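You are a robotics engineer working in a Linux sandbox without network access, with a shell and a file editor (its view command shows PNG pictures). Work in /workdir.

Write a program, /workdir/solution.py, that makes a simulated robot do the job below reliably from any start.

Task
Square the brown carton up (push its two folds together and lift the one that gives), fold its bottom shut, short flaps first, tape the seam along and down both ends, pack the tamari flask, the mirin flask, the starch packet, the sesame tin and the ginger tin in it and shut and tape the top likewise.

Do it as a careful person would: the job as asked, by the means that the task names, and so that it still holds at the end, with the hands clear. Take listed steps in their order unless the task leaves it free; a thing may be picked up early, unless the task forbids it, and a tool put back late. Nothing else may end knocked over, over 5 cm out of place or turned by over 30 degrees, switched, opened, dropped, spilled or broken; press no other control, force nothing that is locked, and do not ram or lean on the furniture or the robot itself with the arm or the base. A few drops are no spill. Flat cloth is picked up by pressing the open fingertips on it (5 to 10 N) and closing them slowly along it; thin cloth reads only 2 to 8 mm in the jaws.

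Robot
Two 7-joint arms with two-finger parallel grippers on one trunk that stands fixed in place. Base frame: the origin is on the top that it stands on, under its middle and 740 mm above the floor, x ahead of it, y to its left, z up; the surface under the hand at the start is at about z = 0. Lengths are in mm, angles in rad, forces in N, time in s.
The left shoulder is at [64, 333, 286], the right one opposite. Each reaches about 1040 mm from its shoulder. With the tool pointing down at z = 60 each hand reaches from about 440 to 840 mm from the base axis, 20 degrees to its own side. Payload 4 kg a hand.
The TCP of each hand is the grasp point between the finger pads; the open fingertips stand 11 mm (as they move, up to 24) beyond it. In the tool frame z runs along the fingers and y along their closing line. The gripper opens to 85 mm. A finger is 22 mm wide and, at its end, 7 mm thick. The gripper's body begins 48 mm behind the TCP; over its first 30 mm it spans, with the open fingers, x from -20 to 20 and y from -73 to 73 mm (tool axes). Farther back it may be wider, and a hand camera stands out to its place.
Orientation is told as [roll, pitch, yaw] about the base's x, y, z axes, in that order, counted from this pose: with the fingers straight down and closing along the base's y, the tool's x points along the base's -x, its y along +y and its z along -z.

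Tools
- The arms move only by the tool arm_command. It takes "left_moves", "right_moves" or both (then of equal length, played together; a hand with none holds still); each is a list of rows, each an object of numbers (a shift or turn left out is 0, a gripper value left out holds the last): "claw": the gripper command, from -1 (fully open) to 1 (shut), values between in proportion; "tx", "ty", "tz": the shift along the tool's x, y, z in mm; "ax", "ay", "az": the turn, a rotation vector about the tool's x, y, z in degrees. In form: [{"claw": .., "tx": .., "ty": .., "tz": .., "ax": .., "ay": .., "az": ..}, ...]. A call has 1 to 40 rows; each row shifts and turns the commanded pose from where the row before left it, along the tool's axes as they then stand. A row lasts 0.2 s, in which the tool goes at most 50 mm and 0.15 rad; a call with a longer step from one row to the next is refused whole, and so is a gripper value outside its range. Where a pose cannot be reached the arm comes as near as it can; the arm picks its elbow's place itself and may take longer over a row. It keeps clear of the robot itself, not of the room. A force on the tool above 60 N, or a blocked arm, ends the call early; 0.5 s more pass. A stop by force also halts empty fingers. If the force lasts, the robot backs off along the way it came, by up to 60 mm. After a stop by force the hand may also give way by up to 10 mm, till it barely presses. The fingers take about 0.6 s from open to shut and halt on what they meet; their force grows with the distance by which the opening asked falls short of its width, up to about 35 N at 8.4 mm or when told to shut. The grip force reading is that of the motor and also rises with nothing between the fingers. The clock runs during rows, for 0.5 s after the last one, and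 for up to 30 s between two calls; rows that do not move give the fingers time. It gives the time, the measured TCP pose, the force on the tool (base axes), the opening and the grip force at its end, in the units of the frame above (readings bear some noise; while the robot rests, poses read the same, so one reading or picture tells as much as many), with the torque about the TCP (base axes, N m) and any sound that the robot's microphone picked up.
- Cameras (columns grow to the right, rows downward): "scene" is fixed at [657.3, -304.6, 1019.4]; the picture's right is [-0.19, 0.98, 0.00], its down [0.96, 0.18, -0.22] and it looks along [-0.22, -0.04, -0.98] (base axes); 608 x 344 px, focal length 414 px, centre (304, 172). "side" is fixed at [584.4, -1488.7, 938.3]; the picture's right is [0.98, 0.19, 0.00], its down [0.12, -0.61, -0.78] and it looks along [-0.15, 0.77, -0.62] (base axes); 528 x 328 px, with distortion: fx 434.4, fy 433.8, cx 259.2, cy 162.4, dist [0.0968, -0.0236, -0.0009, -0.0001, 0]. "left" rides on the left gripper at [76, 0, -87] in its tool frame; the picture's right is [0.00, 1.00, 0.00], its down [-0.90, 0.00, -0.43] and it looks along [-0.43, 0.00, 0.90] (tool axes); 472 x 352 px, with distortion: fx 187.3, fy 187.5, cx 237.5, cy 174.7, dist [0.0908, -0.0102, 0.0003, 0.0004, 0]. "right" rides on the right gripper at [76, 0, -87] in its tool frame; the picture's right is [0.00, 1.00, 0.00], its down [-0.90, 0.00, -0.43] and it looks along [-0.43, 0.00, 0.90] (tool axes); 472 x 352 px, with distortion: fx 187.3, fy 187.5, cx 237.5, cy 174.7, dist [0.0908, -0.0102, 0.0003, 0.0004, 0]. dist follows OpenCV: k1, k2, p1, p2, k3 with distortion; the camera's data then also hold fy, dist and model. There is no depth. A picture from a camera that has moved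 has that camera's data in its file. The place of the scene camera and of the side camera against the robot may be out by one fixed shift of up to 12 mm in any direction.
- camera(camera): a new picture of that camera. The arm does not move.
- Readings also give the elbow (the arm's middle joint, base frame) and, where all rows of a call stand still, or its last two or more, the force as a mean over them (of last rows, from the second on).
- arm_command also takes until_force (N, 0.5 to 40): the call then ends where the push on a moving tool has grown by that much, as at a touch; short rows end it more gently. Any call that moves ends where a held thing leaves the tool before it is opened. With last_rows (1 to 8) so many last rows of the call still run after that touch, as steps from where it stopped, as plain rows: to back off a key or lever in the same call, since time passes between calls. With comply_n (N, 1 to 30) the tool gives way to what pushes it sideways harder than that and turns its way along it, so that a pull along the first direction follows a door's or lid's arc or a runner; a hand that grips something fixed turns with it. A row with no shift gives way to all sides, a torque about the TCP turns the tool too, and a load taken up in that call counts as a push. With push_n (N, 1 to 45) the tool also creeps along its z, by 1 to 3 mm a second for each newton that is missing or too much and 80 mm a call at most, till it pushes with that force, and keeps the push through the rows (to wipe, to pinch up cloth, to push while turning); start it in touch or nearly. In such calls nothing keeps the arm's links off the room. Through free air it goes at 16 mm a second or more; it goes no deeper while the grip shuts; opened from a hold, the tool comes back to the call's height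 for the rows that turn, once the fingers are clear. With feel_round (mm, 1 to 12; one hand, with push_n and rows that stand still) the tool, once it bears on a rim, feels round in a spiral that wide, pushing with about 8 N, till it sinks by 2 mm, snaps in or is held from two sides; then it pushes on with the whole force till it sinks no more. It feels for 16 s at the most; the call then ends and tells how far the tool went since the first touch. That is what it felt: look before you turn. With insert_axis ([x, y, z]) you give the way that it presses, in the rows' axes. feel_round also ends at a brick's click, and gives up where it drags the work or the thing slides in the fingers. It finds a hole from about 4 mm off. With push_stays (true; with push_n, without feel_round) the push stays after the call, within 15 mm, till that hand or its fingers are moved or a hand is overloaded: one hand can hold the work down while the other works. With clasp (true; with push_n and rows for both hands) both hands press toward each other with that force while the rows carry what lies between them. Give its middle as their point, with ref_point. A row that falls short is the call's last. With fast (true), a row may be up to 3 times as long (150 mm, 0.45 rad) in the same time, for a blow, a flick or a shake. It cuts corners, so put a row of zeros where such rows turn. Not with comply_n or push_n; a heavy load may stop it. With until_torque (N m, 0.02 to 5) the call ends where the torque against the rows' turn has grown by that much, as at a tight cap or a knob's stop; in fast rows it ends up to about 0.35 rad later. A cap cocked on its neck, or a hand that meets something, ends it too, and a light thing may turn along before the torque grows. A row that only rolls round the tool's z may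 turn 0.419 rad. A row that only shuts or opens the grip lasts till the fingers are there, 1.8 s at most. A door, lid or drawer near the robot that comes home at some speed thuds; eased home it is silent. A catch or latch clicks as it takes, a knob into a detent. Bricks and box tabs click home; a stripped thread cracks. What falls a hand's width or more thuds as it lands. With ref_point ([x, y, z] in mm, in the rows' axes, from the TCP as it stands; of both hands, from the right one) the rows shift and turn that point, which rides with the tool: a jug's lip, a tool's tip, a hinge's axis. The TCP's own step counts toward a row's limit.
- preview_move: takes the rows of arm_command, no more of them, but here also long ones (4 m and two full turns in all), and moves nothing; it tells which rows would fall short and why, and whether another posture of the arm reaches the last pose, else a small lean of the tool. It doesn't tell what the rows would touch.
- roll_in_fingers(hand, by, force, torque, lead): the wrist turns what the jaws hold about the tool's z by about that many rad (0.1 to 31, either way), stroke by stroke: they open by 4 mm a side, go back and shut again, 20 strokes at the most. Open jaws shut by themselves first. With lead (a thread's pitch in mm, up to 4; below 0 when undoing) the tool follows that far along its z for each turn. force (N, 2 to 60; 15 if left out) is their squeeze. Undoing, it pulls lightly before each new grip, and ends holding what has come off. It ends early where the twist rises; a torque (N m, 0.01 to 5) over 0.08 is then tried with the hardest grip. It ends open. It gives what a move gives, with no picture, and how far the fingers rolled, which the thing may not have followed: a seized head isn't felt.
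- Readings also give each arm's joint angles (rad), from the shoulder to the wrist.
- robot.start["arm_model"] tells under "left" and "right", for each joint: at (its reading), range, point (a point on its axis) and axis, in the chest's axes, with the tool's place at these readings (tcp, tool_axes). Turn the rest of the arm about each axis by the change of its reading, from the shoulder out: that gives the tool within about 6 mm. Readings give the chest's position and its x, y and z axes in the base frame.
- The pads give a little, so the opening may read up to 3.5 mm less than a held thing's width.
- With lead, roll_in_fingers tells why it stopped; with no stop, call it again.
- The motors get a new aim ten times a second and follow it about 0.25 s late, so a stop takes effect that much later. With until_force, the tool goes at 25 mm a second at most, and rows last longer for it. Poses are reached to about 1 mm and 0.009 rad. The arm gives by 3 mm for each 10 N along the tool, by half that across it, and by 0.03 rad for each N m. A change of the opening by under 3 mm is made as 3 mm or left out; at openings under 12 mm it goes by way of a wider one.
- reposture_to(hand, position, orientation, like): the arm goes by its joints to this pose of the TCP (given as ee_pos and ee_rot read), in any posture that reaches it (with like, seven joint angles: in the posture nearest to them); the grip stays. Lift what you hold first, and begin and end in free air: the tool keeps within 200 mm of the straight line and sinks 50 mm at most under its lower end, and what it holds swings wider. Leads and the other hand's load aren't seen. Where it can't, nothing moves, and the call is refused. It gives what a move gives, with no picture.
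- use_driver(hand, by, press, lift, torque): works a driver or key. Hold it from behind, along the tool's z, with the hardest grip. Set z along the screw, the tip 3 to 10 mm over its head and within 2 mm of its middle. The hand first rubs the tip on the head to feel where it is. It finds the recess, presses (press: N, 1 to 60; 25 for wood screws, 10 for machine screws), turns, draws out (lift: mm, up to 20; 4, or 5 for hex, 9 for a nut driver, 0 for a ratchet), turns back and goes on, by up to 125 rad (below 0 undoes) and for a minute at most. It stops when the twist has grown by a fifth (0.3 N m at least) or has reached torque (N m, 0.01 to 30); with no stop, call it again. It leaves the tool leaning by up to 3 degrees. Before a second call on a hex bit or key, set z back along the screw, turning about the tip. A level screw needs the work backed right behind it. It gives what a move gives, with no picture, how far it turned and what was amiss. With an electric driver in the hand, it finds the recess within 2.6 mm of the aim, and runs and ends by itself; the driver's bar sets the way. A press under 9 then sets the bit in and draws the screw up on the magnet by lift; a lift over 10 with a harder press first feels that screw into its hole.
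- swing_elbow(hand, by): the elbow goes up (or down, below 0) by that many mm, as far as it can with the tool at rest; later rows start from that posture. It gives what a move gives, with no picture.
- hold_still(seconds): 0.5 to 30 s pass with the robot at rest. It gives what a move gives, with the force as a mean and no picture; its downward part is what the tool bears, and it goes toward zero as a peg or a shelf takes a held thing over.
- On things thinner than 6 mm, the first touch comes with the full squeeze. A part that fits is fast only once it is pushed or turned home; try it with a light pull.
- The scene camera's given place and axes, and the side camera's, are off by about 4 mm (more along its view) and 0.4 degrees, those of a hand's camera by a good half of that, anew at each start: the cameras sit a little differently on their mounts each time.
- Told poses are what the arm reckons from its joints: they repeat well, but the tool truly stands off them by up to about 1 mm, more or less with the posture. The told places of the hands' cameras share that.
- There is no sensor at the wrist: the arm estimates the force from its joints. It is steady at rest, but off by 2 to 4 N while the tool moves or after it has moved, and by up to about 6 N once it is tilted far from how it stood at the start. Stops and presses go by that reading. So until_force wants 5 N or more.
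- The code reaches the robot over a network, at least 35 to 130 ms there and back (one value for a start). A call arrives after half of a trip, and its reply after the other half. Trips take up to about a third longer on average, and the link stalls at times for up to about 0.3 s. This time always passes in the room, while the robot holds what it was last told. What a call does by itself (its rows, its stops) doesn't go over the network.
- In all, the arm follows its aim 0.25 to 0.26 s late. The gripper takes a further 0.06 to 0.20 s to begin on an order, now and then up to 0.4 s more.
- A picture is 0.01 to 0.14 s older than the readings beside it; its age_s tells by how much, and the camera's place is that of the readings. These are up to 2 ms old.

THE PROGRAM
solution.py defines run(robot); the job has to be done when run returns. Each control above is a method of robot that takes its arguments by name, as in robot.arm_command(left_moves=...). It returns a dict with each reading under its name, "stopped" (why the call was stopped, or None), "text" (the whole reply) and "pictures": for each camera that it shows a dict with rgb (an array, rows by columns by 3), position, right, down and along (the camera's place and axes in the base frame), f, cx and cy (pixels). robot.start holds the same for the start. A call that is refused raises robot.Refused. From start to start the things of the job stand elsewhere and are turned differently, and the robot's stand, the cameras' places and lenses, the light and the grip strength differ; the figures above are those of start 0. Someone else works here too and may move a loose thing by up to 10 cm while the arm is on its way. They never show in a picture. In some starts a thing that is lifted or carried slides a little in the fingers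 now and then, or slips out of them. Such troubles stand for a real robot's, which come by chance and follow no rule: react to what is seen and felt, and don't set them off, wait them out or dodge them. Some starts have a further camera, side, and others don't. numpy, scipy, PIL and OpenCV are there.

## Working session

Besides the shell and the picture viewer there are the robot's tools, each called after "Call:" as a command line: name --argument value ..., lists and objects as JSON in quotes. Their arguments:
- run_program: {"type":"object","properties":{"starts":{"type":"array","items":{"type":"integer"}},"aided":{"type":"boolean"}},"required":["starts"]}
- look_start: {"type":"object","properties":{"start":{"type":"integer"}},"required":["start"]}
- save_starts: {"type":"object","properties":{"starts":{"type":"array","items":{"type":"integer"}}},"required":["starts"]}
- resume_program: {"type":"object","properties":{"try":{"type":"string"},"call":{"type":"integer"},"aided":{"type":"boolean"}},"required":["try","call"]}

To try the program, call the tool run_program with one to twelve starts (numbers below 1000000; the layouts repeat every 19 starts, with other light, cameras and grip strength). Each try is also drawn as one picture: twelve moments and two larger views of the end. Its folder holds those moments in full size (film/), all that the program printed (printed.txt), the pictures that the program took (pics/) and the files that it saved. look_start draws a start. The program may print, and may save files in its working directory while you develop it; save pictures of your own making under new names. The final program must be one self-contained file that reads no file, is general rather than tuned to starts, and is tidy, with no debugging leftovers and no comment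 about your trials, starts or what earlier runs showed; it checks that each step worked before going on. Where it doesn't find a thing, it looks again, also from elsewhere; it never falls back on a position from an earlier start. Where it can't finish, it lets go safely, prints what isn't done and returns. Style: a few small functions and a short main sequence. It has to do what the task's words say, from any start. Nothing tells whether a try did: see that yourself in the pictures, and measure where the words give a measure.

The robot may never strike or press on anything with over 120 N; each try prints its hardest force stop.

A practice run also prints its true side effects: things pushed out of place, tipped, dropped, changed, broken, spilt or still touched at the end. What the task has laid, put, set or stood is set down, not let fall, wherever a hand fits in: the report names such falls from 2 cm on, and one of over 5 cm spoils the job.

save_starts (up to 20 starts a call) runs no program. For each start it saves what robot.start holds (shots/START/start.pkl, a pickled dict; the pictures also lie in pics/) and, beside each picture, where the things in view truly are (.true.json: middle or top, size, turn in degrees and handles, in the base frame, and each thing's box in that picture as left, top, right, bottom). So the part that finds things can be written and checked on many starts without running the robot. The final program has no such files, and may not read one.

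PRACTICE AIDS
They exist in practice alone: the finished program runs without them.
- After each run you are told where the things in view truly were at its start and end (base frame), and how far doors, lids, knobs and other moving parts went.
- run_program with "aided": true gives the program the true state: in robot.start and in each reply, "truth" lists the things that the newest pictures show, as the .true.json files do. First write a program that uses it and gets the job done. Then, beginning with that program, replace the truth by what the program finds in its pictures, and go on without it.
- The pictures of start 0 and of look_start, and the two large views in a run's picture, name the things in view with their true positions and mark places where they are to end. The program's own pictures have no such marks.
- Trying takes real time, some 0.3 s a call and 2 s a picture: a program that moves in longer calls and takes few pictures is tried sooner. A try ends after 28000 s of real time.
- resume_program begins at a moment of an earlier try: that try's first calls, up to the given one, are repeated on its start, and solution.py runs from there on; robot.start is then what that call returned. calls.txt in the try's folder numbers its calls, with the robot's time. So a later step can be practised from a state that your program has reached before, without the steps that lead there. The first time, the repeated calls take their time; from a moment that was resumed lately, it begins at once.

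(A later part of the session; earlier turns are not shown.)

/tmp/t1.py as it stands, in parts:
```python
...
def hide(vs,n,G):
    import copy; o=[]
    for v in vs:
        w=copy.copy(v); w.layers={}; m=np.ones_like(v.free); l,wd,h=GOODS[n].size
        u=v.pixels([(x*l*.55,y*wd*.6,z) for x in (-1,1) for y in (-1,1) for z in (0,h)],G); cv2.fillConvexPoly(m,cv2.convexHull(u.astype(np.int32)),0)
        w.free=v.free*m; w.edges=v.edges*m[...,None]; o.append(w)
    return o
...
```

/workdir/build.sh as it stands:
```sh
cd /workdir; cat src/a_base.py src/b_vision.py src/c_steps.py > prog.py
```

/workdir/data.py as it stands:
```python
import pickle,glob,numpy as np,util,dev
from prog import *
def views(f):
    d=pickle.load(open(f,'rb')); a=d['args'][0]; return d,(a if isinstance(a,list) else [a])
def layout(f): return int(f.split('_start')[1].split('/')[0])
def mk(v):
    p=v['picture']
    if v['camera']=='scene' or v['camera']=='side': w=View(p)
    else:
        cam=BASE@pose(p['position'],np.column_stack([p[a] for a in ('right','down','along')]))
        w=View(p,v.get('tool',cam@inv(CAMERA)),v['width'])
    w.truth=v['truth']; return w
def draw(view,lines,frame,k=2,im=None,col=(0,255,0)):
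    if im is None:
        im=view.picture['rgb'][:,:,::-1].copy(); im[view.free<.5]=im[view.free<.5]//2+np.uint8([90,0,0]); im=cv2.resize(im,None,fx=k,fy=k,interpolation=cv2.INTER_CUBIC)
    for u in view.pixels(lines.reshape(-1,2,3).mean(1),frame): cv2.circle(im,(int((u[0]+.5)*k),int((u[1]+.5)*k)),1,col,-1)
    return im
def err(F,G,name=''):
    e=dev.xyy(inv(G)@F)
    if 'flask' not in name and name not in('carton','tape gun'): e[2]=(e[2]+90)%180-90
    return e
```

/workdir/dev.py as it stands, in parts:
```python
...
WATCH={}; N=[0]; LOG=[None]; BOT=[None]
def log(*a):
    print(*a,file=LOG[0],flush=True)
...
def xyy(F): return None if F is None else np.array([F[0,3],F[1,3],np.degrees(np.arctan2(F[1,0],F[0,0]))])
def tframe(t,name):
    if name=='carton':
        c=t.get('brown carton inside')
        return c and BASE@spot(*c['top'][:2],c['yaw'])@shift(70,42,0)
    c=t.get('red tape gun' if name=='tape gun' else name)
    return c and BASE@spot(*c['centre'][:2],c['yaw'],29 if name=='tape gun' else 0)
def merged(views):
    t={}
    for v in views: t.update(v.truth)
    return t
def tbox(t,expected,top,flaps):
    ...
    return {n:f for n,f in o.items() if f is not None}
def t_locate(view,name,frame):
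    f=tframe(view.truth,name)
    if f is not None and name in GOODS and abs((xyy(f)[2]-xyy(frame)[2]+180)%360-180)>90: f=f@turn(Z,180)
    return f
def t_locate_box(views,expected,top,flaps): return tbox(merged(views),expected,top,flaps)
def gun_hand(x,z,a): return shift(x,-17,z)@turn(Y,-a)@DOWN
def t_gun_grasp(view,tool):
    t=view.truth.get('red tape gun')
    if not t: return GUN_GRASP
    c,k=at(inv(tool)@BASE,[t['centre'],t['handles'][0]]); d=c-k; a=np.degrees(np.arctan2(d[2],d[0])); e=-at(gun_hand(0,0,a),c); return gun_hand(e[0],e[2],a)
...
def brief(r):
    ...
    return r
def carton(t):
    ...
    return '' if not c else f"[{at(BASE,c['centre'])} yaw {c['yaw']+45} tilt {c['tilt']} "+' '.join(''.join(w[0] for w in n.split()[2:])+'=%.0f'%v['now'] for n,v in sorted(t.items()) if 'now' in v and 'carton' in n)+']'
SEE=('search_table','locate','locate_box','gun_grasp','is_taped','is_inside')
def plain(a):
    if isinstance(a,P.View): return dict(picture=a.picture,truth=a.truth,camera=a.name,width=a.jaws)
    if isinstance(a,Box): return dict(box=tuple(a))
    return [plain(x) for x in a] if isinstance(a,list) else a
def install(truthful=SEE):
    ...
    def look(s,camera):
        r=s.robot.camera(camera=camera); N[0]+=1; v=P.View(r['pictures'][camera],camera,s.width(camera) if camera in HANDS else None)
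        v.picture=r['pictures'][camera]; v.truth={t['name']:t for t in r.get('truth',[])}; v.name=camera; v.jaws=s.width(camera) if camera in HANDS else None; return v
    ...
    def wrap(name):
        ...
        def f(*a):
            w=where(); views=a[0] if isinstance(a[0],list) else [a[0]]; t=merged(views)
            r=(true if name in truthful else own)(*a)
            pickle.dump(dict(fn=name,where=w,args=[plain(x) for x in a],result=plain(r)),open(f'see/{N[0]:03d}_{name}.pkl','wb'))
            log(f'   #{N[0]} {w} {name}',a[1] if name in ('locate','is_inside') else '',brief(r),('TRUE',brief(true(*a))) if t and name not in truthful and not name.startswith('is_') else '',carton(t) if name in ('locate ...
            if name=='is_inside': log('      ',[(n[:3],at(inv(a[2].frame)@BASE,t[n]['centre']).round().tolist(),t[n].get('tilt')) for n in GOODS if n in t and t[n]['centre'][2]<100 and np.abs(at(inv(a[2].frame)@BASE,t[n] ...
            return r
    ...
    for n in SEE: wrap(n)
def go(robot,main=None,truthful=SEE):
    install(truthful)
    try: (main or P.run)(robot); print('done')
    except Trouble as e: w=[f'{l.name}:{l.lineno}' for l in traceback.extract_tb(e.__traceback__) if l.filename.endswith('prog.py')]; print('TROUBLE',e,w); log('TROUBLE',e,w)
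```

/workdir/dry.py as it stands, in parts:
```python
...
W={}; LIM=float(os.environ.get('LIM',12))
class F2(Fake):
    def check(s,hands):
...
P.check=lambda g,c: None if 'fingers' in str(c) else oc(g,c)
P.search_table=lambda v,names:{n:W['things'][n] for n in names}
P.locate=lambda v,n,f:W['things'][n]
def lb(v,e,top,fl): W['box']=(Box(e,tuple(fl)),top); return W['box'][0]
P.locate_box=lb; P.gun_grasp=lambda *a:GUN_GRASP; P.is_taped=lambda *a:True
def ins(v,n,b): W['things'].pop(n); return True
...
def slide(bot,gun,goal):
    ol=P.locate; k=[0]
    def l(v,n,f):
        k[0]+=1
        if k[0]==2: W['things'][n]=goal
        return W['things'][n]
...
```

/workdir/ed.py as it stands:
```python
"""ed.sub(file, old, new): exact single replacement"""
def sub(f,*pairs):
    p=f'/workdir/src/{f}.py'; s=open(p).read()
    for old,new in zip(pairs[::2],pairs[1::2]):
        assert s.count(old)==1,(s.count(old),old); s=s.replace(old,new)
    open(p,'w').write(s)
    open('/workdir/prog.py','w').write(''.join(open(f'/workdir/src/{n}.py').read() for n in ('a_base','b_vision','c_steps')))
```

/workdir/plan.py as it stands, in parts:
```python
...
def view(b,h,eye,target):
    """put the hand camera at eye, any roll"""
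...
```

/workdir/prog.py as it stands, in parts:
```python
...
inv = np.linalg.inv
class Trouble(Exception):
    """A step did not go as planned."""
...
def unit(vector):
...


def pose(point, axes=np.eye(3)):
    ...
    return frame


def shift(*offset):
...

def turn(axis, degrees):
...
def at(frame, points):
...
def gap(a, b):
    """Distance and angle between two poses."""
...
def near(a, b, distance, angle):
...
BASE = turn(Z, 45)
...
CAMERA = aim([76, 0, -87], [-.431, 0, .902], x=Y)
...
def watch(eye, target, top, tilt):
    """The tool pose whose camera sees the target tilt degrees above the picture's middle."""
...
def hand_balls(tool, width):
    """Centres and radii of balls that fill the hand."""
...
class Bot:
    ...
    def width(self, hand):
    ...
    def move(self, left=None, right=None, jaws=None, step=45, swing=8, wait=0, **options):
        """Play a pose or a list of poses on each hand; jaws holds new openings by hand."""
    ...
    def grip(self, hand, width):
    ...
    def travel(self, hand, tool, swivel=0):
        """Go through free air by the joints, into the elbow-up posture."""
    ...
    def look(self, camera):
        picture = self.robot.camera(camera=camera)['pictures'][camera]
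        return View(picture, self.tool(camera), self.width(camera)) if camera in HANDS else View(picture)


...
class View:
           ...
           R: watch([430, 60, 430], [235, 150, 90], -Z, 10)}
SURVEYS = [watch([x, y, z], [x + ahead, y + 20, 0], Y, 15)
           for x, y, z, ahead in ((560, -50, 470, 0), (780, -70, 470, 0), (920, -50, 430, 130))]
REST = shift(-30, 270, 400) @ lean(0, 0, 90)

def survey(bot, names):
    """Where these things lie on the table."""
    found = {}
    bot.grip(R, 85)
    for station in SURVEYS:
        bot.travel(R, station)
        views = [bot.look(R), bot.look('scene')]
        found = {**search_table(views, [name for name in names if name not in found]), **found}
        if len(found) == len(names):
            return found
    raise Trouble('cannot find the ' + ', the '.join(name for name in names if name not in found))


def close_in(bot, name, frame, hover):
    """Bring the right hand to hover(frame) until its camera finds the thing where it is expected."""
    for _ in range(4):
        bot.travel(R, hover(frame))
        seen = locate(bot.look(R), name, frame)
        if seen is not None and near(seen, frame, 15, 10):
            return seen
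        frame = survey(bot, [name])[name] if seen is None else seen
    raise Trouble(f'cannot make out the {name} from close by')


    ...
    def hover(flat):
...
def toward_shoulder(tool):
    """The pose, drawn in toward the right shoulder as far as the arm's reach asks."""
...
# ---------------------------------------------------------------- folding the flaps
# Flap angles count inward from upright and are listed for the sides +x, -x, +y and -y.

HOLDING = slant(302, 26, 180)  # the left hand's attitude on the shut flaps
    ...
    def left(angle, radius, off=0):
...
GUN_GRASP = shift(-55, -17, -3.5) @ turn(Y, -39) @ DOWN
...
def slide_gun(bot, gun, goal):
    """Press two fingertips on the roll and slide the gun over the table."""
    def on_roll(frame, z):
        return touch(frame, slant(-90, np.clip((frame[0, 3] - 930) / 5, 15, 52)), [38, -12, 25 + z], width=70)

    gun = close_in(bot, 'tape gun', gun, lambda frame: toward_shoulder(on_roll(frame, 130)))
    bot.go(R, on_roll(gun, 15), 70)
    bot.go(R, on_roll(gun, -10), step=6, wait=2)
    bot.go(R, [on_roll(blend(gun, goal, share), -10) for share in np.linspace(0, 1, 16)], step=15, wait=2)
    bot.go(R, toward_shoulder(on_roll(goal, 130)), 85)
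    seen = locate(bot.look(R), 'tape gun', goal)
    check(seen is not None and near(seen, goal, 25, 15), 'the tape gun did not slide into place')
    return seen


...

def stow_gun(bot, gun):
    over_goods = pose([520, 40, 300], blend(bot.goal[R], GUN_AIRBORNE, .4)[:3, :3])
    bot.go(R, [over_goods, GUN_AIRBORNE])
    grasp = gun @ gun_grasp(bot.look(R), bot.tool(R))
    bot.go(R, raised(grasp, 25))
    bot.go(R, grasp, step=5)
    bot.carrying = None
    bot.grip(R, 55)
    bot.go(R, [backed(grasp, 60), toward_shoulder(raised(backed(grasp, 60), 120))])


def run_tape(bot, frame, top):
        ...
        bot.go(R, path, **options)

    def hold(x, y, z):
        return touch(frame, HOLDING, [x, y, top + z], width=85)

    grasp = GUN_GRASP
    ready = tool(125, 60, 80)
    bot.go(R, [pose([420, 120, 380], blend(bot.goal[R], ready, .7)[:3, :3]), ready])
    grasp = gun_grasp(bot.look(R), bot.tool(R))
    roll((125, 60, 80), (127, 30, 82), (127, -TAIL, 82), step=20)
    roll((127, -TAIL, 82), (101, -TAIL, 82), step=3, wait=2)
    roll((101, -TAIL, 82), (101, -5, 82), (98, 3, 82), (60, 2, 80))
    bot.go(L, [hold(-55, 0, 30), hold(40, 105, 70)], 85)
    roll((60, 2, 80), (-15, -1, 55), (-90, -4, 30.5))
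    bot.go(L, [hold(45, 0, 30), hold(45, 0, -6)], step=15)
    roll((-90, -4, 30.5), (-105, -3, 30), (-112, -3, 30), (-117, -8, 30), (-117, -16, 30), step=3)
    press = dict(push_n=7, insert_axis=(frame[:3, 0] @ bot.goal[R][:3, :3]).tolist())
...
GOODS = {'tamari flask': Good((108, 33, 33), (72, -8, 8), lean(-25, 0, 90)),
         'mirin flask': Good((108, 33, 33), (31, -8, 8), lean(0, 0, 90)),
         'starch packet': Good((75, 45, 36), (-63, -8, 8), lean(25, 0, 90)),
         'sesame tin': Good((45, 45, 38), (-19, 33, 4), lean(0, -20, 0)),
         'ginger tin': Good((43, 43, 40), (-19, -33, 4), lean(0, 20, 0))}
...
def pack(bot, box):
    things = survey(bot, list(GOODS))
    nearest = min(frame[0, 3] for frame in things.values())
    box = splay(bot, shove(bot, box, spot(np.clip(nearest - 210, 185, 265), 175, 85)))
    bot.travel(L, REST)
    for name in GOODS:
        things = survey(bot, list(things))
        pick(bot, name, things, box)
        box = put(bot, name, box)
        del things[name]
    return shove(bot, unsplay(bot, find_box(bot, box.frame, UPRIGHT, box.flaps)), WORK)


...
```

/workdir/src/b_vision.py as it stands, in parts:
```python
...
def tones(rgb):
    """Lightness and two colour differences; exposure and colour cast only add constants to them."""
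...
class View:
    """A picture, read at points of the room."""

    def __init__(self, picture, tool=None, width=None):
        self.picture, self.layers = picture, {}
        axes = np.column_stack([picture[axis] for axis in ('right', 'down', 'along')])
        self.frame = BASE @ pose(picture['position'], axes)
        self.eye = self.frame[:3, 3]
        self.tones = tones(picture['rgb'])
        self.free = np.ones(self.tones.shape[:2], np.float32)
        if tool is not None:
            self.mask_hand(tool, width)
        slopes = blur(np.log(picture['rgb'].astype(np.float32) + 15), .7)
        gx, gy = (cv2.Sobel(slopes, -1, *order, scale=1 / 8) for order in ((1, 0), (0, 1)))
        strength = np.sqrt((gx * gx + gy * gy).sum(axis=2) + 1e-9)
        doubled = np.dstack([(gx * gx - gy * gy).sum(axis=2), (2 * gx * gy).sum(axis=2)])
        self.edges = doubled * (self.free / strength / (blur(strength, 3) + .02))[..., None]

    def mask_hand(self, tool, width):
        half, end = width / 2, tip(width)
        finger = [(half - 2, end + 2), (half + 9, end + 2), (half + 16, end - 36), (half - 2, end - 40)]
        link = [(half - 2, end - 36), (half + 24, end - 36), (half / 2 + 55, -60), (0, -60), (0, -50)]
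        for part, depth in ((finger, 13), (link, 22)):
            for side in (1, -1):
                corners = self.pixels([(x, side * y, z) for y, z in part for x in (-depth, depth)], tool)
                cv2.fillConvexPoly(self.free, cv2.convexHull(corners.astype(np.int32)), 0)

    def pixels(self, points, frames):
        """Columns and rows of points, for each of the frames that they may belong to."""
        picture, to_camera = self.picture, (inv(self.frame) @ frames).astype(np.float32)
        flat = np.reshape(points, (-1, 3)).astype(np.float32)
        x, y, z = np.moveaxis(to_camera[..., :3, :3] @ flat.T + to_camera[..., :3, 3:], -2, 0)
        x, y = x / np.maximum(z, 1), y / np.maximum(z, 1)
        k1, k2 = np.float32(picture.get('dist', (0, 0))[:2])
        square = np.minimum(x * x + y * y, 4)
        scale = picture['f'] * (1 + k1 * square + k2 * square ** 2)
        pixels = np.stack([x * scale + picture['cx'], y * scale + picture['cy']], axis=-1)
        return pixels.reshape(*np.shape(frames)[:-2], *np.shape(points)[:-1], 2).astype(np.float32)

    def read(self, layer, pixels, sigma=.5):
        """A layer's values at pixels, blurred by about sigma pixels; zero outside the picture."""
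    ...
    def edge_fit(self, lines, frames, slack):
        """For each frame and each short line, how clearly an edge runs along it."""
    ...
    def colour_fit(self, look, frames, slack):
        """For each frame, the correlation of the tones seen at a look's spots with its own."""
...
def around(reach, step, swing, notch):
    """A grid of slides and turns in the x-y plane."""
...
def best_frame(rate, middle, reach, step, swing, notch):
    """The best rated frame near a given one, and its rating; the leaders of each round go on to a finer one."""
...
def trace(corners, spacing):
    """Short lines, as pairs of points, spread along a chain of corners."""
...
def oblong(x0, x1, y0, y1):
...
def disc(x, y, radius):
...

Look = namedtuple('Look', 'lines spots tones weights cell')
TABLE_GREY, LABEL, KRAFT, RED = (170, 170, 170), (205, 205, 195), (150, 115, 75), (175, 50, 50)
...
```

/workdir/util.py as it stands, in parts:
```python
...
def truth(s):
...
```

```bash
cd /workdir; python - <<'E'
from ed import sub
s=open('src/b_vision.py').read()
a=s.index('Look = namedtuple')
s=s[:a]+'''Look = namedtuple('Look', 'lines spots tones weights cell trust')
GREY, LABEL, KRAFT, RED = (170, 170, 170), (205, 205, 195), (150, 115, 75), (175, 50, 50)


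def painted(cell, trust, *faces, floor=0):
    """How a thing looks from above: faces (outline, height, colour) painted in turn over the table.

    It is sampled once a cell, and trust tells how much its colours count beside its edges.
    """
    spots, colours, weights, lines = [], [], [], []
    for x, y in around(12 * cell, cell, 0, 1)[:, :2, 3]:
        depths = [cv2.pointPolygonTest(np.float32(outline), (x, y), True) for outline, _, _ in faces]
        layers = [(floor, GREY, .25)] + [(*face[1:], 1) for face, depth in zip(faces, depths) if depth > 0]
        if max(depths) > -1.5 * cell:
            height, colour, weight = layers[-1]
            spots, colours, weights = spots + [(x, y, height)], colours + [colour], weights + [weight]
    for outline, height, _ in faces:
        spacing = min(cell, cv2.arcLength(np.float32(outline), True) / 22)
        lines.append(trace([(*corner, height) for corner in (*outline, outline[0])], spacing))
    return Look(np.vstack(lines), np.array(spots), tones(colours), np.float32(weights), cell, trust)


def flask(body, cap):
    neck = [(23, -13), (39, -7.5), (39, 7.5), (23, 13)]
    return painted(6.7, 1.2, (neck, 22, body), (oblong(-54, 23.5, -16, 16), 28, body),
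                   (oblong(-44.5, 16, -11, 11), 33, LABEL), (oblong(39.5, 54, -10, 10), 22, cap))


def tin(radius, height, body):
    return painted(6, 1.2, (disc(0, 0, radius), height, body), (oblong(-17, 17, -10, 10), height, LABEL))


LOOKS = {'tamari flask': flask((40, 30, 30), RED),
         'mirin flask': flask((180, 140, 45), LABEL),
         'starch packet': painted(8, .25, (oblong(-37, 37, -21, 21), 36, (180, 140, 90))),
         'sesame tin': tin(22.5, 38, (55, 125, 90)),
         'ginger tin': tin(21.5, 40, (210, 115, 60)),
         'carton': painted(20, .5, (oblong(-167, -33, -117, 117), 7, KRAFT),
                           (oblong(-27, 167, -120, 120), 13, KRAFT), (oblong(-170, 170, -48, 48), 12, KRAFT)),
         'tape gun': painted(14, .8, (oblong(-150, -23, -28, -8), 13, RED), (disc(36.5, 9.5, 53.5), 26, (185, 120, 55)),
                             (disc(36.5, 9.5, 38.5), 26, RED), (disc(142, -50.5, 11.5), 26, (45, 45, 45)), floor=-29)}


def locate(views, name, middle, reach):
    """The frame of a thing that lies within reach of the middle, however it is turned, or None."""
    def rate(frames, slack):
        return np.mean([view.edge_fit(look.lines, frames, slack).mean(axis=1)
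                        + view.colour_fit(look, frames, slack) * look.trust for view in views], axis=0)

    look = LOOKS[name]
    frame, rating = best_frame(rate, middle, reach, min(1.4 * look.cell, 20), 180, 20)
    NOTE.append(rating - .55 - .4 * look.trust)
    return frame if rating > .55 + .4 * look.trust else None
NOTE=[]

def locate_held_gun(view, expected):
    """The frame of the tape gun in the jaws, between which it can only slide and turn sideways."""
    def rate(frames, slack):
        return view.edge_fit(lines, frames, slack).mean(axis=1)

    hub = shift(36, 0, 26) @ turn(X, 90)
    lines = at(inv(hub), LOOKS['tape gun'].lines)
    frame, rating = best_frame(rate, expected @ hub, 24, 2, 16, 2)
    NOTE.append(rating)
    return frame @ inv(hub) if rating > .3 else None


# The standing carton's frame lies under its middle, x along the seam. Flap angles count inward
# from upright and are listed for the sides +x, -x, +y and -y.

Box = namedtuple('Box', 'frame flaps')


def panel(top, side, angle=None):
    """The corners of a flap at an angle, or without one of the wall under it."""
    distance, half, fold = (102, 70, top - 6) if side < 2 else (72, 100, top - 2)
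    hinge = turn(Z, (0, 180, 90, -90)[side]) @ shift(distance, 0, fold)
    if angle is None:
        return at(hinge, [(2, y * (half + 2), z) for y, z in ((-1, 0), (-1, -fold), (1, -fold), (1, 0))])
    return at(hinge @ turn(Y, -angle), [(0, y * (half - 2), z) for y, z in ((-1, 0), (-1, 72), (1, 72), (1, 0))])


def in_sight(points, eye, panels):
    """Which points no panel hides from the eye."""
    free = np.ones(points.shape[:-1], bool)
    for a, b, _, d in panels:
        axes = inv(np.column_stack([b - a, d - a, unit(np.cross(b - a, d - a))]))
        source, ends = axes @ (eye - a), (points - a) @ axes.T
        hits = source + (ends - source) * source[2] / (source[2] - ends[..., 2:] + 1e-9)
        free &= (ends[..., 2] * np.sign(source[2]) > -3) | (np.abs(hits[..., :2] - .5).max(axis=-1) > .5)
    return free


def locate_box(views, expected, top, flaps):
    """The standing carton with the angles of its upper flaps, or None."""
    def sighted(outlines, others):
        """The lines of some alternative outlines, and per view which of them can be seen."""
        lines = np.array([trace(outline, 16) for outline in outlines])
        shown = [in_sight(lines.mean(axis=2), at(inv(frame), view.eye), others)
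                 & (view.read('free', view.pixels(lines.mean(axis=2), frame))[..., 0] > .5) for view in views]
        return lines, shown

    def support(lines, shown, frames, slack):
        return sum((view.edge_fit(lines, frames, slack) * seen).sum(axis=-1) for view, seen in zip(views, shown))

    def flap_choices(side, changes):
        others = walls + [panel(top, other, flaps[other]) for other in range(4) if other != side]
        return sighted([panel(top, side, flaps[side] + change) for change in changes], others)

    def rate(frames, slack):
        total = sum(support(*part, frames, slack).max(axis=1) for part in parts)
        return total / (sum(np.mean(shown, axis=1).sum() for _, shown in parts) + 20)

    walls, flaps, frame = [panel(top, side) for side in range(4)], list(flaps), expected
    for reach, step, swing, play in ((110, 11, 28, [0]), (12, 4, 6, range(-9, 10, 3)), (4, 2, 2, range(-4, 5, 2))):
        panels = walls + [panel(top, side, flaps[side]) for side in range(4)]
        parts = [sighted([wall], panels) for wall in walls] + [flap_choices(side, play) for side in range(4)]
        frame, rating = best_frame(rate, frame, reach, step, swing, step / 2)
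        for side in (2, 3, 0, 1):
            changes = np.arange(-90, 91, 2)
            fits = support(*flap_choices(side, changes), frame[None], step / 3)[0]
            flaps[side] += changes[np.argmax(fits - np.abs(changes) / 15)]
    NOTE.append(rating)
    return Box(frame, tuple(flaps)) if rating > .25 else None
'''
open('src/b_vision.py','w').write(s)
sub('a_base')
E
cat > /tmp/t3.py <<'E'
import sys,time; sys.path.insert(0,'/workdir')
from data import *
import prog as P, cv2
ims=[]
for f in sys.argv[1:]:
    d,vs=views(f); vs=[mk(v) for v in vs]; _,e,top,fl=d['args']; t0=time.time()
    b=locate_box(vs,e,top,fl); T=dev.tbox(dev.merged(vs),e,top,fl)
    print(f[-40:-15],'%.2f'%P.NOTE[-1],b and err(b.frame,T.frame),b and np.array(b.flaps),np.round(T.flaps),dev.tbox.known,'%.1fs'%(time.time()-t0))
    if b:
        ps=[panel(top,s) for s in range(4)]+[panel(top,s,b.flaps[s]) for s in range(4)]; ln=np.vstack([trace(p,8) for p in ps])
        for v in vs: ims.append(draw(v,ln[in_sight(ln.mean(1),at(inv(b.frame),v.eye),ps)],b.frame,2)[:520,170:770])
while len(ims)%4: ims.append(ims[0]*0)
cv2.imwrite('/workdir/v/a.png',cv2.resize(np.vstack([np.hstack(ims[i:i+4]) for i in range(0,len(ims),4)]),None,fx=.8,fy=.8,interpolation=cv2.INTER_AREA))
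E
OMP_NUM_THREADS=1 python /tmp/t3.py runs/060_start11/see/*box.pkl runs/057_start11/see/0[24]*box.pkl
```

```text
Traceback (most recent call last):
  File "/tmp/t3.py", line 7, in <module>
    b=locate_box(vs,e,top,fl); T=dev.tbox(dev.merged(vs),e,top,fl)
  File "/workdir/prog.py", line 523, in locate_box
    fits = support(*flap_choices(side, changes), frame[None], step / 3)[0]
                    ~~~~~~~~~~~~^^^^^^^^^^^^^^^
  File "/workdir/prog.py", line 510, in flap_choices
    return sighted([panel(top, side, flaps[side] + change) for change in changes], others)
  File "/workdir/prog.py", line 500, in sighted
    lines = np.array([trace(outline, 16) for outline in outlines])
ValueError: setting an array element with a sequence. The requested array has an inhomogeneous shape after 1 dimensions. The detected shape was (91,) + inhomogeneous part.
```

View /workdir/v/a.png

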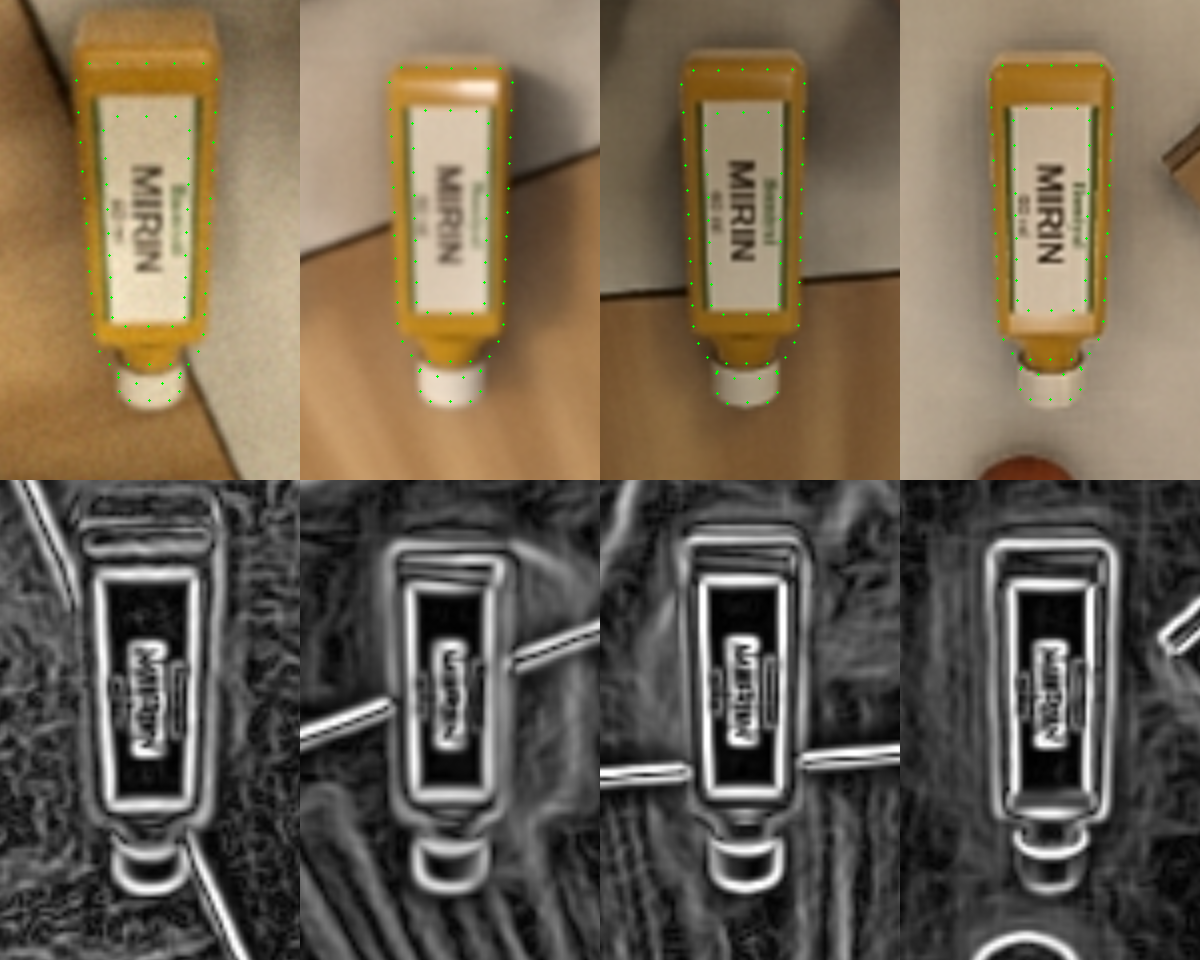

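```bash
cd /workdir; python - <<'E'
from ed import sub
sub('b_vision',"trace(outline, 16)","trace(outline, 15)")
E
OMP_NUM_THREADS=1 python /tmp/t3.py runs/060_start11/see/*box.pkl runs/057_start11/see/0[24]*box.pkl
```

```text
runs/060_start11/see/006 0.59 [-2.3  1.9 -0.1] [  0   0   0 -26] [  0.   0.  -1. -28.] [1, 1, 1, 1] 0.5s
runs/060_start11/see/022 0.59 [-3.1  1.   0.1] [ 74.   72.   -1.2 -25.6] [ 73.  72.  -1. -28.] [1, 1, 1, 1] 0.5s
runs/060_start11/see/045 0.47 [-0.5  1.9  0.4] [ 44 116  96 172] [90. 90. 90. 90.] [1, 1, 1, 1] 0.3s
runs/057_start11/see/022 0.54 [-2.9  1.8 -0.1] [ 70.   70.   -3.2 -25.6] [ 70.  70.  -3. -28.] [1, 1, 1, 1] 0.5s
runs/057_start11/see/047 0.35 [ 90.7 158.8  -0.2] [ 96  96  88 182] [ 76.  70.  -2. -27.] [1, 1, 1, 1] 0.3s
```

View /workdir/v/a.png

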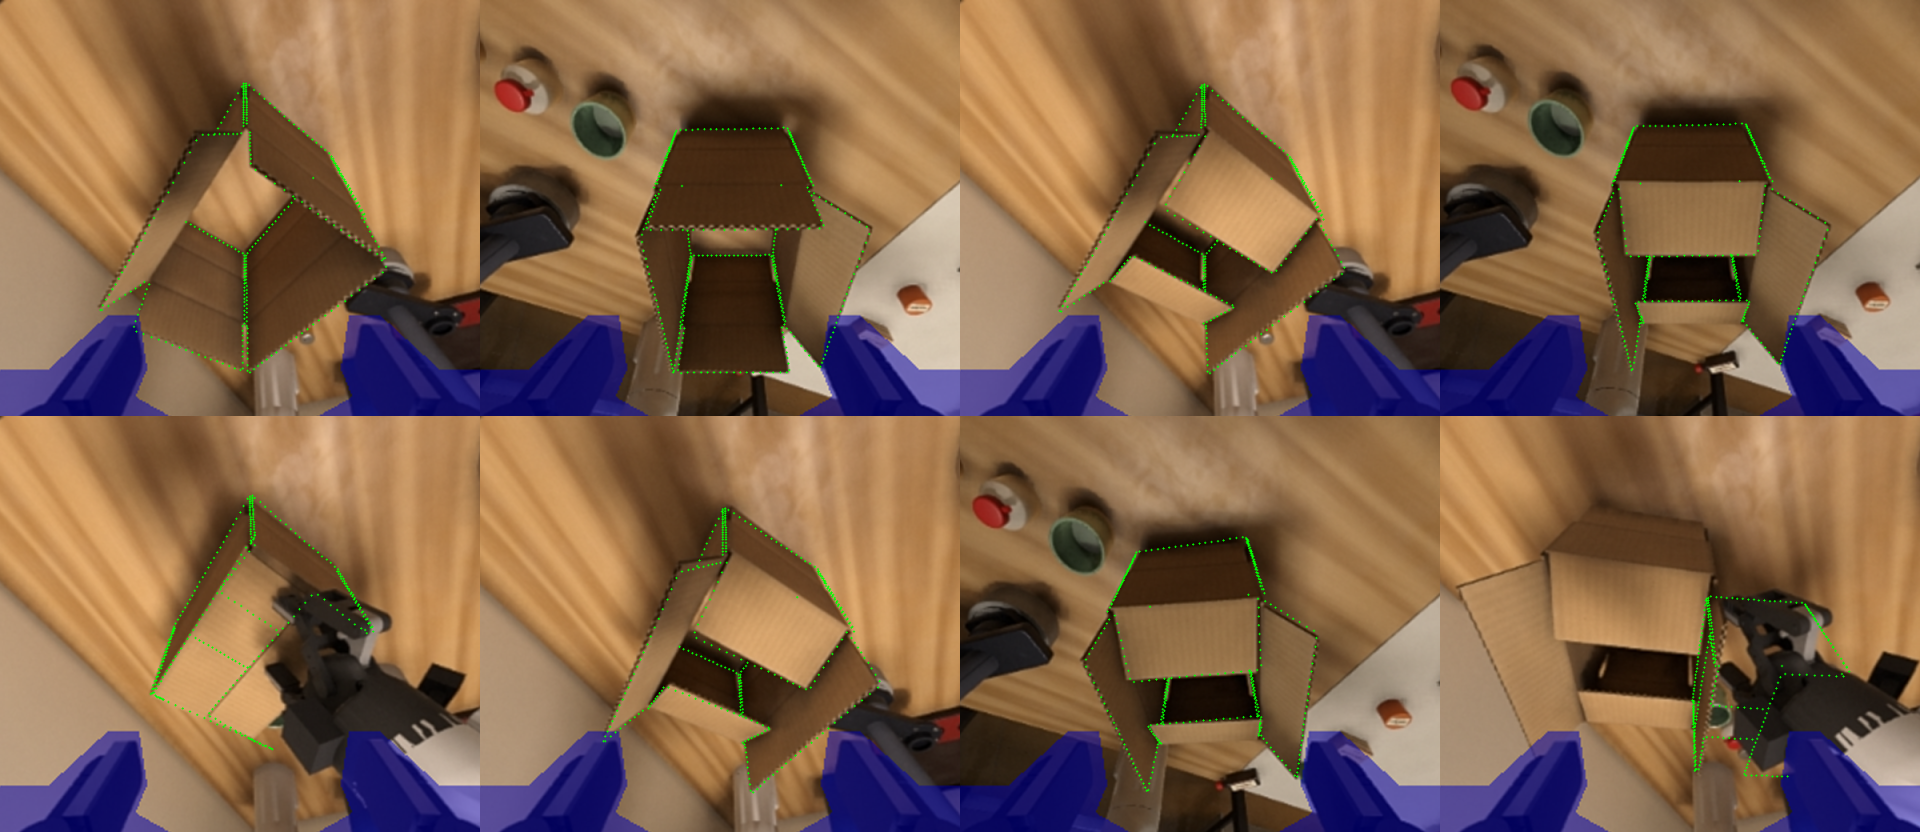

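```bash
cd /workdir; python - <<'E'
from ed import sub
s=open('src/b_vision.py').read()
a=s.index('    def mask_hand('); b=s.index('    def pixels(')
s=s[:a]+'''    def mask(self, centres, radii):
        """Blank out what these balls hide."""
        depths = at(inv(self.frame), centres)[:, 2]
        for pixel, radius, depth in zip(self.pixels(centres, pose(0)), radii, depths):
            if depth > radius + 30:
                cv2.circle(self.free, pixel.astype(int).tolist(), int((radius + 5) * self.picture['f'] / depth), 0, -1)

'''+s[b:]
open('src/b_vision.py','w').write(s)
sub('b_vision',"def __init__(self, picture, tool=None, width=None):","def __init__(self, picture, hands):",
"""        if tool is not None:
            self.mask_hand(tool, width)
""","""        for tool, width in hands:
            self.mask(*hand_balls(tool, width))
""",
"""            changes = np.arange(-90, 91, 2)
""","""            changes = np.arange(-90, 91, 2) - flaps[side]
""",
"rating > .25 else","rating > .35 else")
sub('a_base',"        return View(picture, self.tool(camera), self.width(camera)) if camera in HANDS else View(picture)",
"        return View(picture, [(self.tool(hand), self.width(hand)) for hand in HANDS])")
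sub('c_steps',
"""SURVEYS = [watch([x, y, z], [x + ahead, y + 20, 0], Y, 15)
           for x, y, z, ahead in ((560, -50, 470, 0), (780, -70, 470, 0), (920, -50, 430, 130))]
""","""AREAS = {'carton': shift(800, -50, 0), 'tape gun': shift(1030, 0, 29), 'goods': shift(560, -20, 0)}
""",
"""    found = {}
    bot.grip(R, 85)
    for station in SURVEYS:
        bot.travel(R, station)
        views = [bot.look(R), bot.look('scene')]
        found = {**search_table(views, [name for name in names if name not in found]), **found}
        if len(found) == len(names):
            return found
    raise Trouble('cannot find the ' + ', the '.join(name for name in names if name not in found))
""","""    area, found = AREAS.get(names[0], AREAS['goods']), dict.fromkeys(names)
    bot.grip(R, 85)
    for stations, reach in ((((-110, -80), (50, 10)), 250), (((-120, 60), (20, -130)), 340)):
        views = []
        for x, y in stations:
            eye = at(area, [x, y, 0]) * [1, 1, 0] + 470 * Z
            bot.travel(R, toward_shoulder(watch(eye, at(area, [x / 2, y / 2 + 10, 0]), Y, 12)))
            views.append(bot.look(R))
        found = {name: locate(views, name, area, reach) if frame is None else frame for name, frame in found.items()}
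        missing = [name for name in names if found[name] is None]
        if not missing:
            return found
    raise Trouble('cannot find the ' + ', the '.join(missing))
""",
"""        seen = locate(bot.look(R), name, frame)
        if seen is not None and near(seen, frame, 15, 10):
            return seen
""","""        seen = locate([bot.look(R)], name, frame, 110)
        if seen is not None and gap(seen, frame)[0] < 15:
            if not near(hover(seen), hover(frame), 40, 15):
                bot.travel(R, hover(seen))
            return seen
""",
"locate(bot.look(R), 'tape gun', goal)","locate([bot.look(R)], 'tape gun', goal, 110)",
"""def stow_gun(bot, gun):""",'''def gun_grasp(bot):
    """The tool's pose in the frame of the gun that it holds."""
    gun = locate_held_gun(bot.look(R), bot.tool(R) @ inv(GUN_GRASP))
    check(gun is not None and bot.width(R) > 18, 'the tape gun slipped in the fingers')
    return inv(gun) @ bot.tool(R)


def stow_gun(bot, gun):''',
"gun @ gun_grasp(bot.look(R), bot.tool(R))","gun @ gun_grasp(bot)",
"grasp = gun_grasp(bot.look(R), bot.tool(R))","grasp = gun_grasp(bot)",
"""        things = survey(bot, list(things))
""","",
"""# The standing carton's frame lies under its middle, x along the seam.
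""","",
"""# Flap angles count inward from upright and are listed for the sides +x, -x, +y and -y.
""","")

s=open('dev.py').read()
s=s.replace("""def t_locate(view,name,frame):
    f=tframe(view.truth,name)
    if f is not None and name in GOODS and abs((xyy(f)[2]-xyy(frame)[2]+180)%360-180)>90: f=f@turn(Z,180)
    return f
""","""def t_locate(views,name,frame,reach): return tframe(merged(views),name)
def t_locate_held_gun(view,expected):
    t=view.truth.get('red tape gun')
    if not t: return None
    tool=expected@GUN_GRASP; return tool@inv(t_gun_grasp(view,tool))
""")
s=s.replace("SEE=('search_table','locate','locate_box','gun_grasp','is_taped','is_inside')","SEE=('locate','locate_box','locate_held_gun','is_taped','is_inside')")
s=s.replace("width=a.jaws)","hands=a.hands)")
s=s.replace("""v=P.View(r['pictures'][camera],camera,s.width(camera) if camera in HANDS else None)""","""hs=[(s.tool(h),s.width(h)) for h in HANDS]; v=P.View(r['pictures'][camera],hs); v.hands=hs""")
a=s.index("            log(f'   #{N[0]} {w} {name}'"); b=s.index("            if name=='is_inside'")
s=s[:a]+"""            T=true(*a) if t else None; note='q%.2f'%P.NOTE[-1] if name not in truthful and hasattr(P,'NOTE') else ''
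            if name=='locate_held_gun': tool=a[1]@GUN_GRASP; o=[g is not None and brief(inv(g)@tool) for g in (r,T)]
            elif name=='locate_box': o=[brief(r),T and r and f'err {xyy(inv(T.frame)@r.frame)} {np.round(np.subtract(r.flaps,T.flaps)*tbox.known)}',carton(t)]
            elif name=='locate': o=[a[1],brief(r),T is not None and r is not None and f'err {xyy(inv(T)@r)}',carton(t) if a[1]=='carton' else '']
            else: o=[a[1] if name=='is_inside' else carton(t),r]
            log(f'   #{N[0]} {w} {name}',note,*o)
"""+s[b:]
s=s.replace("def go(robot,main=None,truthful=SEE):","def go(robot,main=None,truthful=('is_taped','is_inside')):")
s=s.replace("P.Bot","Bot")
open('dev.py','w').write(s)
s=open('data.py').read()
a=s.index("def mk(v)"); b=s.index("def draw")
s=s[:a]+"""def mk(v):
    p=v['picture']; hs=v.get('hands')
    if hs is None:
        cam=BASE@pose(p['position'],np.column_stack([p[a] for a in ('right','down','along')])); hs=[(cam@inv(CAMERA),v['width'])] if v['camera'] in HANDS else []
    w=View(p,hs); w.truth=v['truth']; return w
"""+s[b:]
open('data.py','w').write(s)
s=open('dry.py').read()
s=s.replace("P.search_table=lambda v,names:{n:W['things'][n] for n in names}\nP.locate=lambda v,n,f:W['things'][n]","P.locate=lambda v,n,f,r:W['things'][n]")
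s=s.replace("P.gun_grasp=lambda *a:GUN_GRASP","P.gun_grasp=lambda *a:GUN_GRASP").replace("def l(v,n,f):","def l(v,n,f,r):")
open('dry.py','w').write(s)
E
OMP_NUM_THREADS=1 python /tmp/t3.py runs/060_start11/see/*box.pkl runs/057_start11/see/0[24]*box.pkl; LIM=8 python dry.py 11 2 9
```

```text
runs/060_start11/see/006 0.59 [-2.3  2.  -0. ] [  0   0   0 -26] [  0.   0.  -1. -28.] [1, 1, 1, 1] 0.5s
runs/060_start11/see/022 0.59 [-3.   1.3  0.1] [ 74.  72.   0. -26.] [ 73.  72.  -1. -28.] [1, 1, 1, 1] 0.5s
runs/060_start11/see/045 0.39 [-0.7 -1.4  2.6] [44 88 88 88] [90. 90. 90. 90.] [1, 1, 1, 1] 0.3s
runs/057_start11/see/022 0.53 [-2.9  2.3 -0. ] [ 70.  70.  -2. -26.] [ 70.  70.  -3. -28.] [1, 1, 1, 1] 0.5s
runs/057_start11/see/047 0.33 None None [ 76.  70.  -2. -27.] [1, 1, 1, 1] 0.3s
== layout 11 gun [1158.  -34.   90.]
   30 unfold:678 l.arms 5
   56 fold_long_flaps:743 r.arms -3
   78 run_tape:834 r.joint 4 [0.44, 0.55, -0.07, 1.08, -0.67, 2.0, -0.78]
   79 run_tape:836 r.joint 6 [0.51, 0.61, -0.08, 1.04, -0.73, 1.98, -0.9]
   89 run_tape:848 r.joint 4 [-1.17, 0.45, -0.96, 1.78, -0.23, 2.0, 0.16]
   107 turn_over:904 r.joint 8 [-0.11, 1.04, 0.51, 2.03, -0.87, 1.97, 1.5]
   224 fold_short_flaps:710 l.wall 5
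   225 fold_short_flaps:711 l.wall -15
   226 fold_short_flaps:712 l.wall -4
   t 673 calls 284
== layout 2 gun [1106.   40.   90.]
   t 673 calls 284
== layout 9 gun [966. -58.  90.]
   11 raise_flap:616 r.leaflet 3
   13 raise_flap:618 r.leaflet 3
   129 bend_long_flaps:937 l.cups -10
   138 pick:986 r.joint 6 [-0.51, 0.54, 0.06, 2.47, 0.27, 0.39, 0.24]
   139 pick:987 r.joint 6 [-0.51, 0.54, 0.06, 2.47, 0.27, 0.39, 0.24]
   198 bend_long_flaps:937 l.joint 5 [1.57, 0.12, 0.01, 2.48, 0.52, 0.59, 0.42]; l.cups 1
   t 649 calls 274
```

```bash
cd /workdir; python - <<'E'
from ed import sub
sub('c_steps',"""    bot.travel(L, left[0])
    bot.move(left[1:5]""","""    bot.travel(L, left[0], swivel=15)
    bot.move(left[1:5]""")
sub('b_vision',"""        for side in (2, 3, 0, 1):
            changes""","""        for side in (2, 3) if min(flaps[2:]) > 45 else (2, 3, 0, 1):
            changes""")
E
OMP_NUM_THREADS=1 python /tmp/t3.py runs/060_start11/see/045*box.pkl; LIM=8 python dry.py 11 | grep -v joint
cat > solution.py <<'E'
import sys; sys.path.insert(0,'/workdir')
import dev
def run(robot):
    for f in ('run_tape',): dev.WATCH[f]='side'
    dev.go(robot)
E
```

```text
runs/060_start11/see/045 0.42 [-0.3  2.5  0.7] [90 90 90 90] [90. 90. 90. 90.] [1, 1, 1, 1] 0.2s
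== layout 11 gun [1158.  -34.   90.]
   30 unfold:678 l.arms 5
   56 fold_long_flaps:743 r.arms -3
   t 673 calls 284
```

Call:
run_program --starts '[11]' --aided true

```text
start 11: the program ran to its end; ended at 58 s after 23 calls; force stops 0; side effects: none; picture: runs/062_start11/film.png
truly, at the start (base frame, mm): brown carton middle [510.0, -629.0, 2.0], turned -45.0 degrees; tamari flask middle [225.0, -512.0, 17.0], turned -172.0 degrees; brown carton inside top [480.0, -658.0, 74.0], turned -45.0 degrees; mirin flask middle [347.0, -388.0, 17.0], turned 107.0 degrees; starch packet middle [482.0, -446.0, 18.0], turned 135.0 degrees; sesame tin middle [394.0, -518.0, 19.0], turned 68.0 degrees; ginger tin middle [556.0, -355.0, 20.0], turned -20.0 degrees; brown carton left wall middle [489.0, -607.0, 8.0], turned to 2.0 degrees (shut 90.0, open 0.0); brown carton left bottom flap middle [432.0, -664.0, 8.0], turned to 0.0 degrees (shut 90.0, open 0.0); brown carton front bottom flap middle [451.0, -688.0, 2.0], turned to 0.0 degrees (shut 90.0, open 0.0); brown carton left top flap middle [545.0, -551.0, 8.0], turned to 0.0 degrees (shut 90.0, open 0.0); brown carton front top flap middle [569.0, -569.0, 2.0], turned to 0.0 degrees (shut 90.0, open 0.0); brown carton back wall middle [609.0, -728.0, 11.0], turned to 178.0 degrees (shut 90.0, open 0.0); brown carton back bottom flap middle [549.0, -787.0, 11.0], turned to 0.0 degrees (shut 90.0, open 0.0); brown carton back top flap middle [668.0, -668.0, 11.0], turned to 0.0 degrees (shut 90.0, open 0.0); brown carton right wall middle [630.0, -749.0, 4.0], turned to 2.0 degrees (shut 90.0, open 0.0)
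truly, at the end (base frame, mm): tamari flask middle [225.0, -512.0, 17.0], turned -172.0 degrees; brown carton inside top [486.0, -654.0, 74.0], turned -45.0 degrees; mirin flask middle [347.0, -388.0, 17.0], turned 107.0 degrees; starch packet middle [482.0, -446.0, 18.0], turned 135.0 degrees; sesame tin middle [394.0, -518.0, 19.0], turned 68.0 degrees; ginger tin middle [556.0, -355.0, 20.0], turned -20.0 degrees; brown carton back bottom flap middle [555.0, -783.0, 10.0], turned to 0.6 degrees (shut 90.0, open 0.0); brown carton right bottom flap middle [579.0, -801.0, 4.0], turned to -0.1 degrees (shut 90.0, open 0.0); brown carton front bottom flap middle [456.0, -684.0, 2.0], turned to 0.1 degrees (shut 90.0, open 0.0); brown carton back wall middle [615.0, -724.0, 11.0], turned to 178.0 degrees (shut 90.0, open 0.0); brown carton right wall middle [636.0, -745.0, 4.0], turned to 2.0 degrees (shut 90.0, open 0.0); brown carton left bottom flap middle [438.0, -660.0, 8.0], turned to 0.0 degrees (shut 90.0, open 0.0); brown carton left wall middle [495.0, -603.0, 8.0], turned to 2.0 degrees (shut 90.0, open 0.0); brown carton back top flap middle [674.0, -665.0, 11.0], turned to 0.0 degrees (shut 90.0, open 0.0); brown carton right top flap middle [692.0, -689.0, 4.0], turned to -0.0 degrees (shut 90.0, open 0.0); brown carton front top flap middle [575.0, -565.0, 2.0], turned to 0.0 degrees (shut 90.0, open 0.0)
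truly, parts that move: brown carton left wall turns from 90 (shut) to 0 (open) degrees: 2 at the start, 2 to 2 on the way, 2 at the end; brown carton left bottom flap turns from 90 (shut) to 0 (open) degrees: 0 at the start, 0 to 0 on the way, 0 at the end; brown carton front bottom flap turns from 90 (shut) to 0 (open) degrees: 0 at the start, 0 to 0.1 on the way, 0.1 at the end; brown carton left top flap turns from 90 (shut) to 0 (open) degrees: 0 at the start, 0 to 0 on the way, 0 at the end; brown carton front top flap turns from 90 (shut) to 0 (open) degrees: 0 at the start, 0 to 0 on the way, 0 at the end; brown carton back wall turns from 90 (shut) to 0 (open) degrees: 178 at the start, 178 to 178 on the way, 178 at the end; brown carton back bottom flap turns from 90 (shut) to 0 (open) degrees: 0 at the start, -0.6 to 0.6 on the way, 0.6 at the end; brown carton back top flap turns from 90 (shut) to 0 (open) degrees: 0 at the start, 0 to 0 on the way, 0 at the end
TROUBLE the flap is not between the fingers ['run:1029', 'square_up:692', 'take_carton:644', 'check:24']
```

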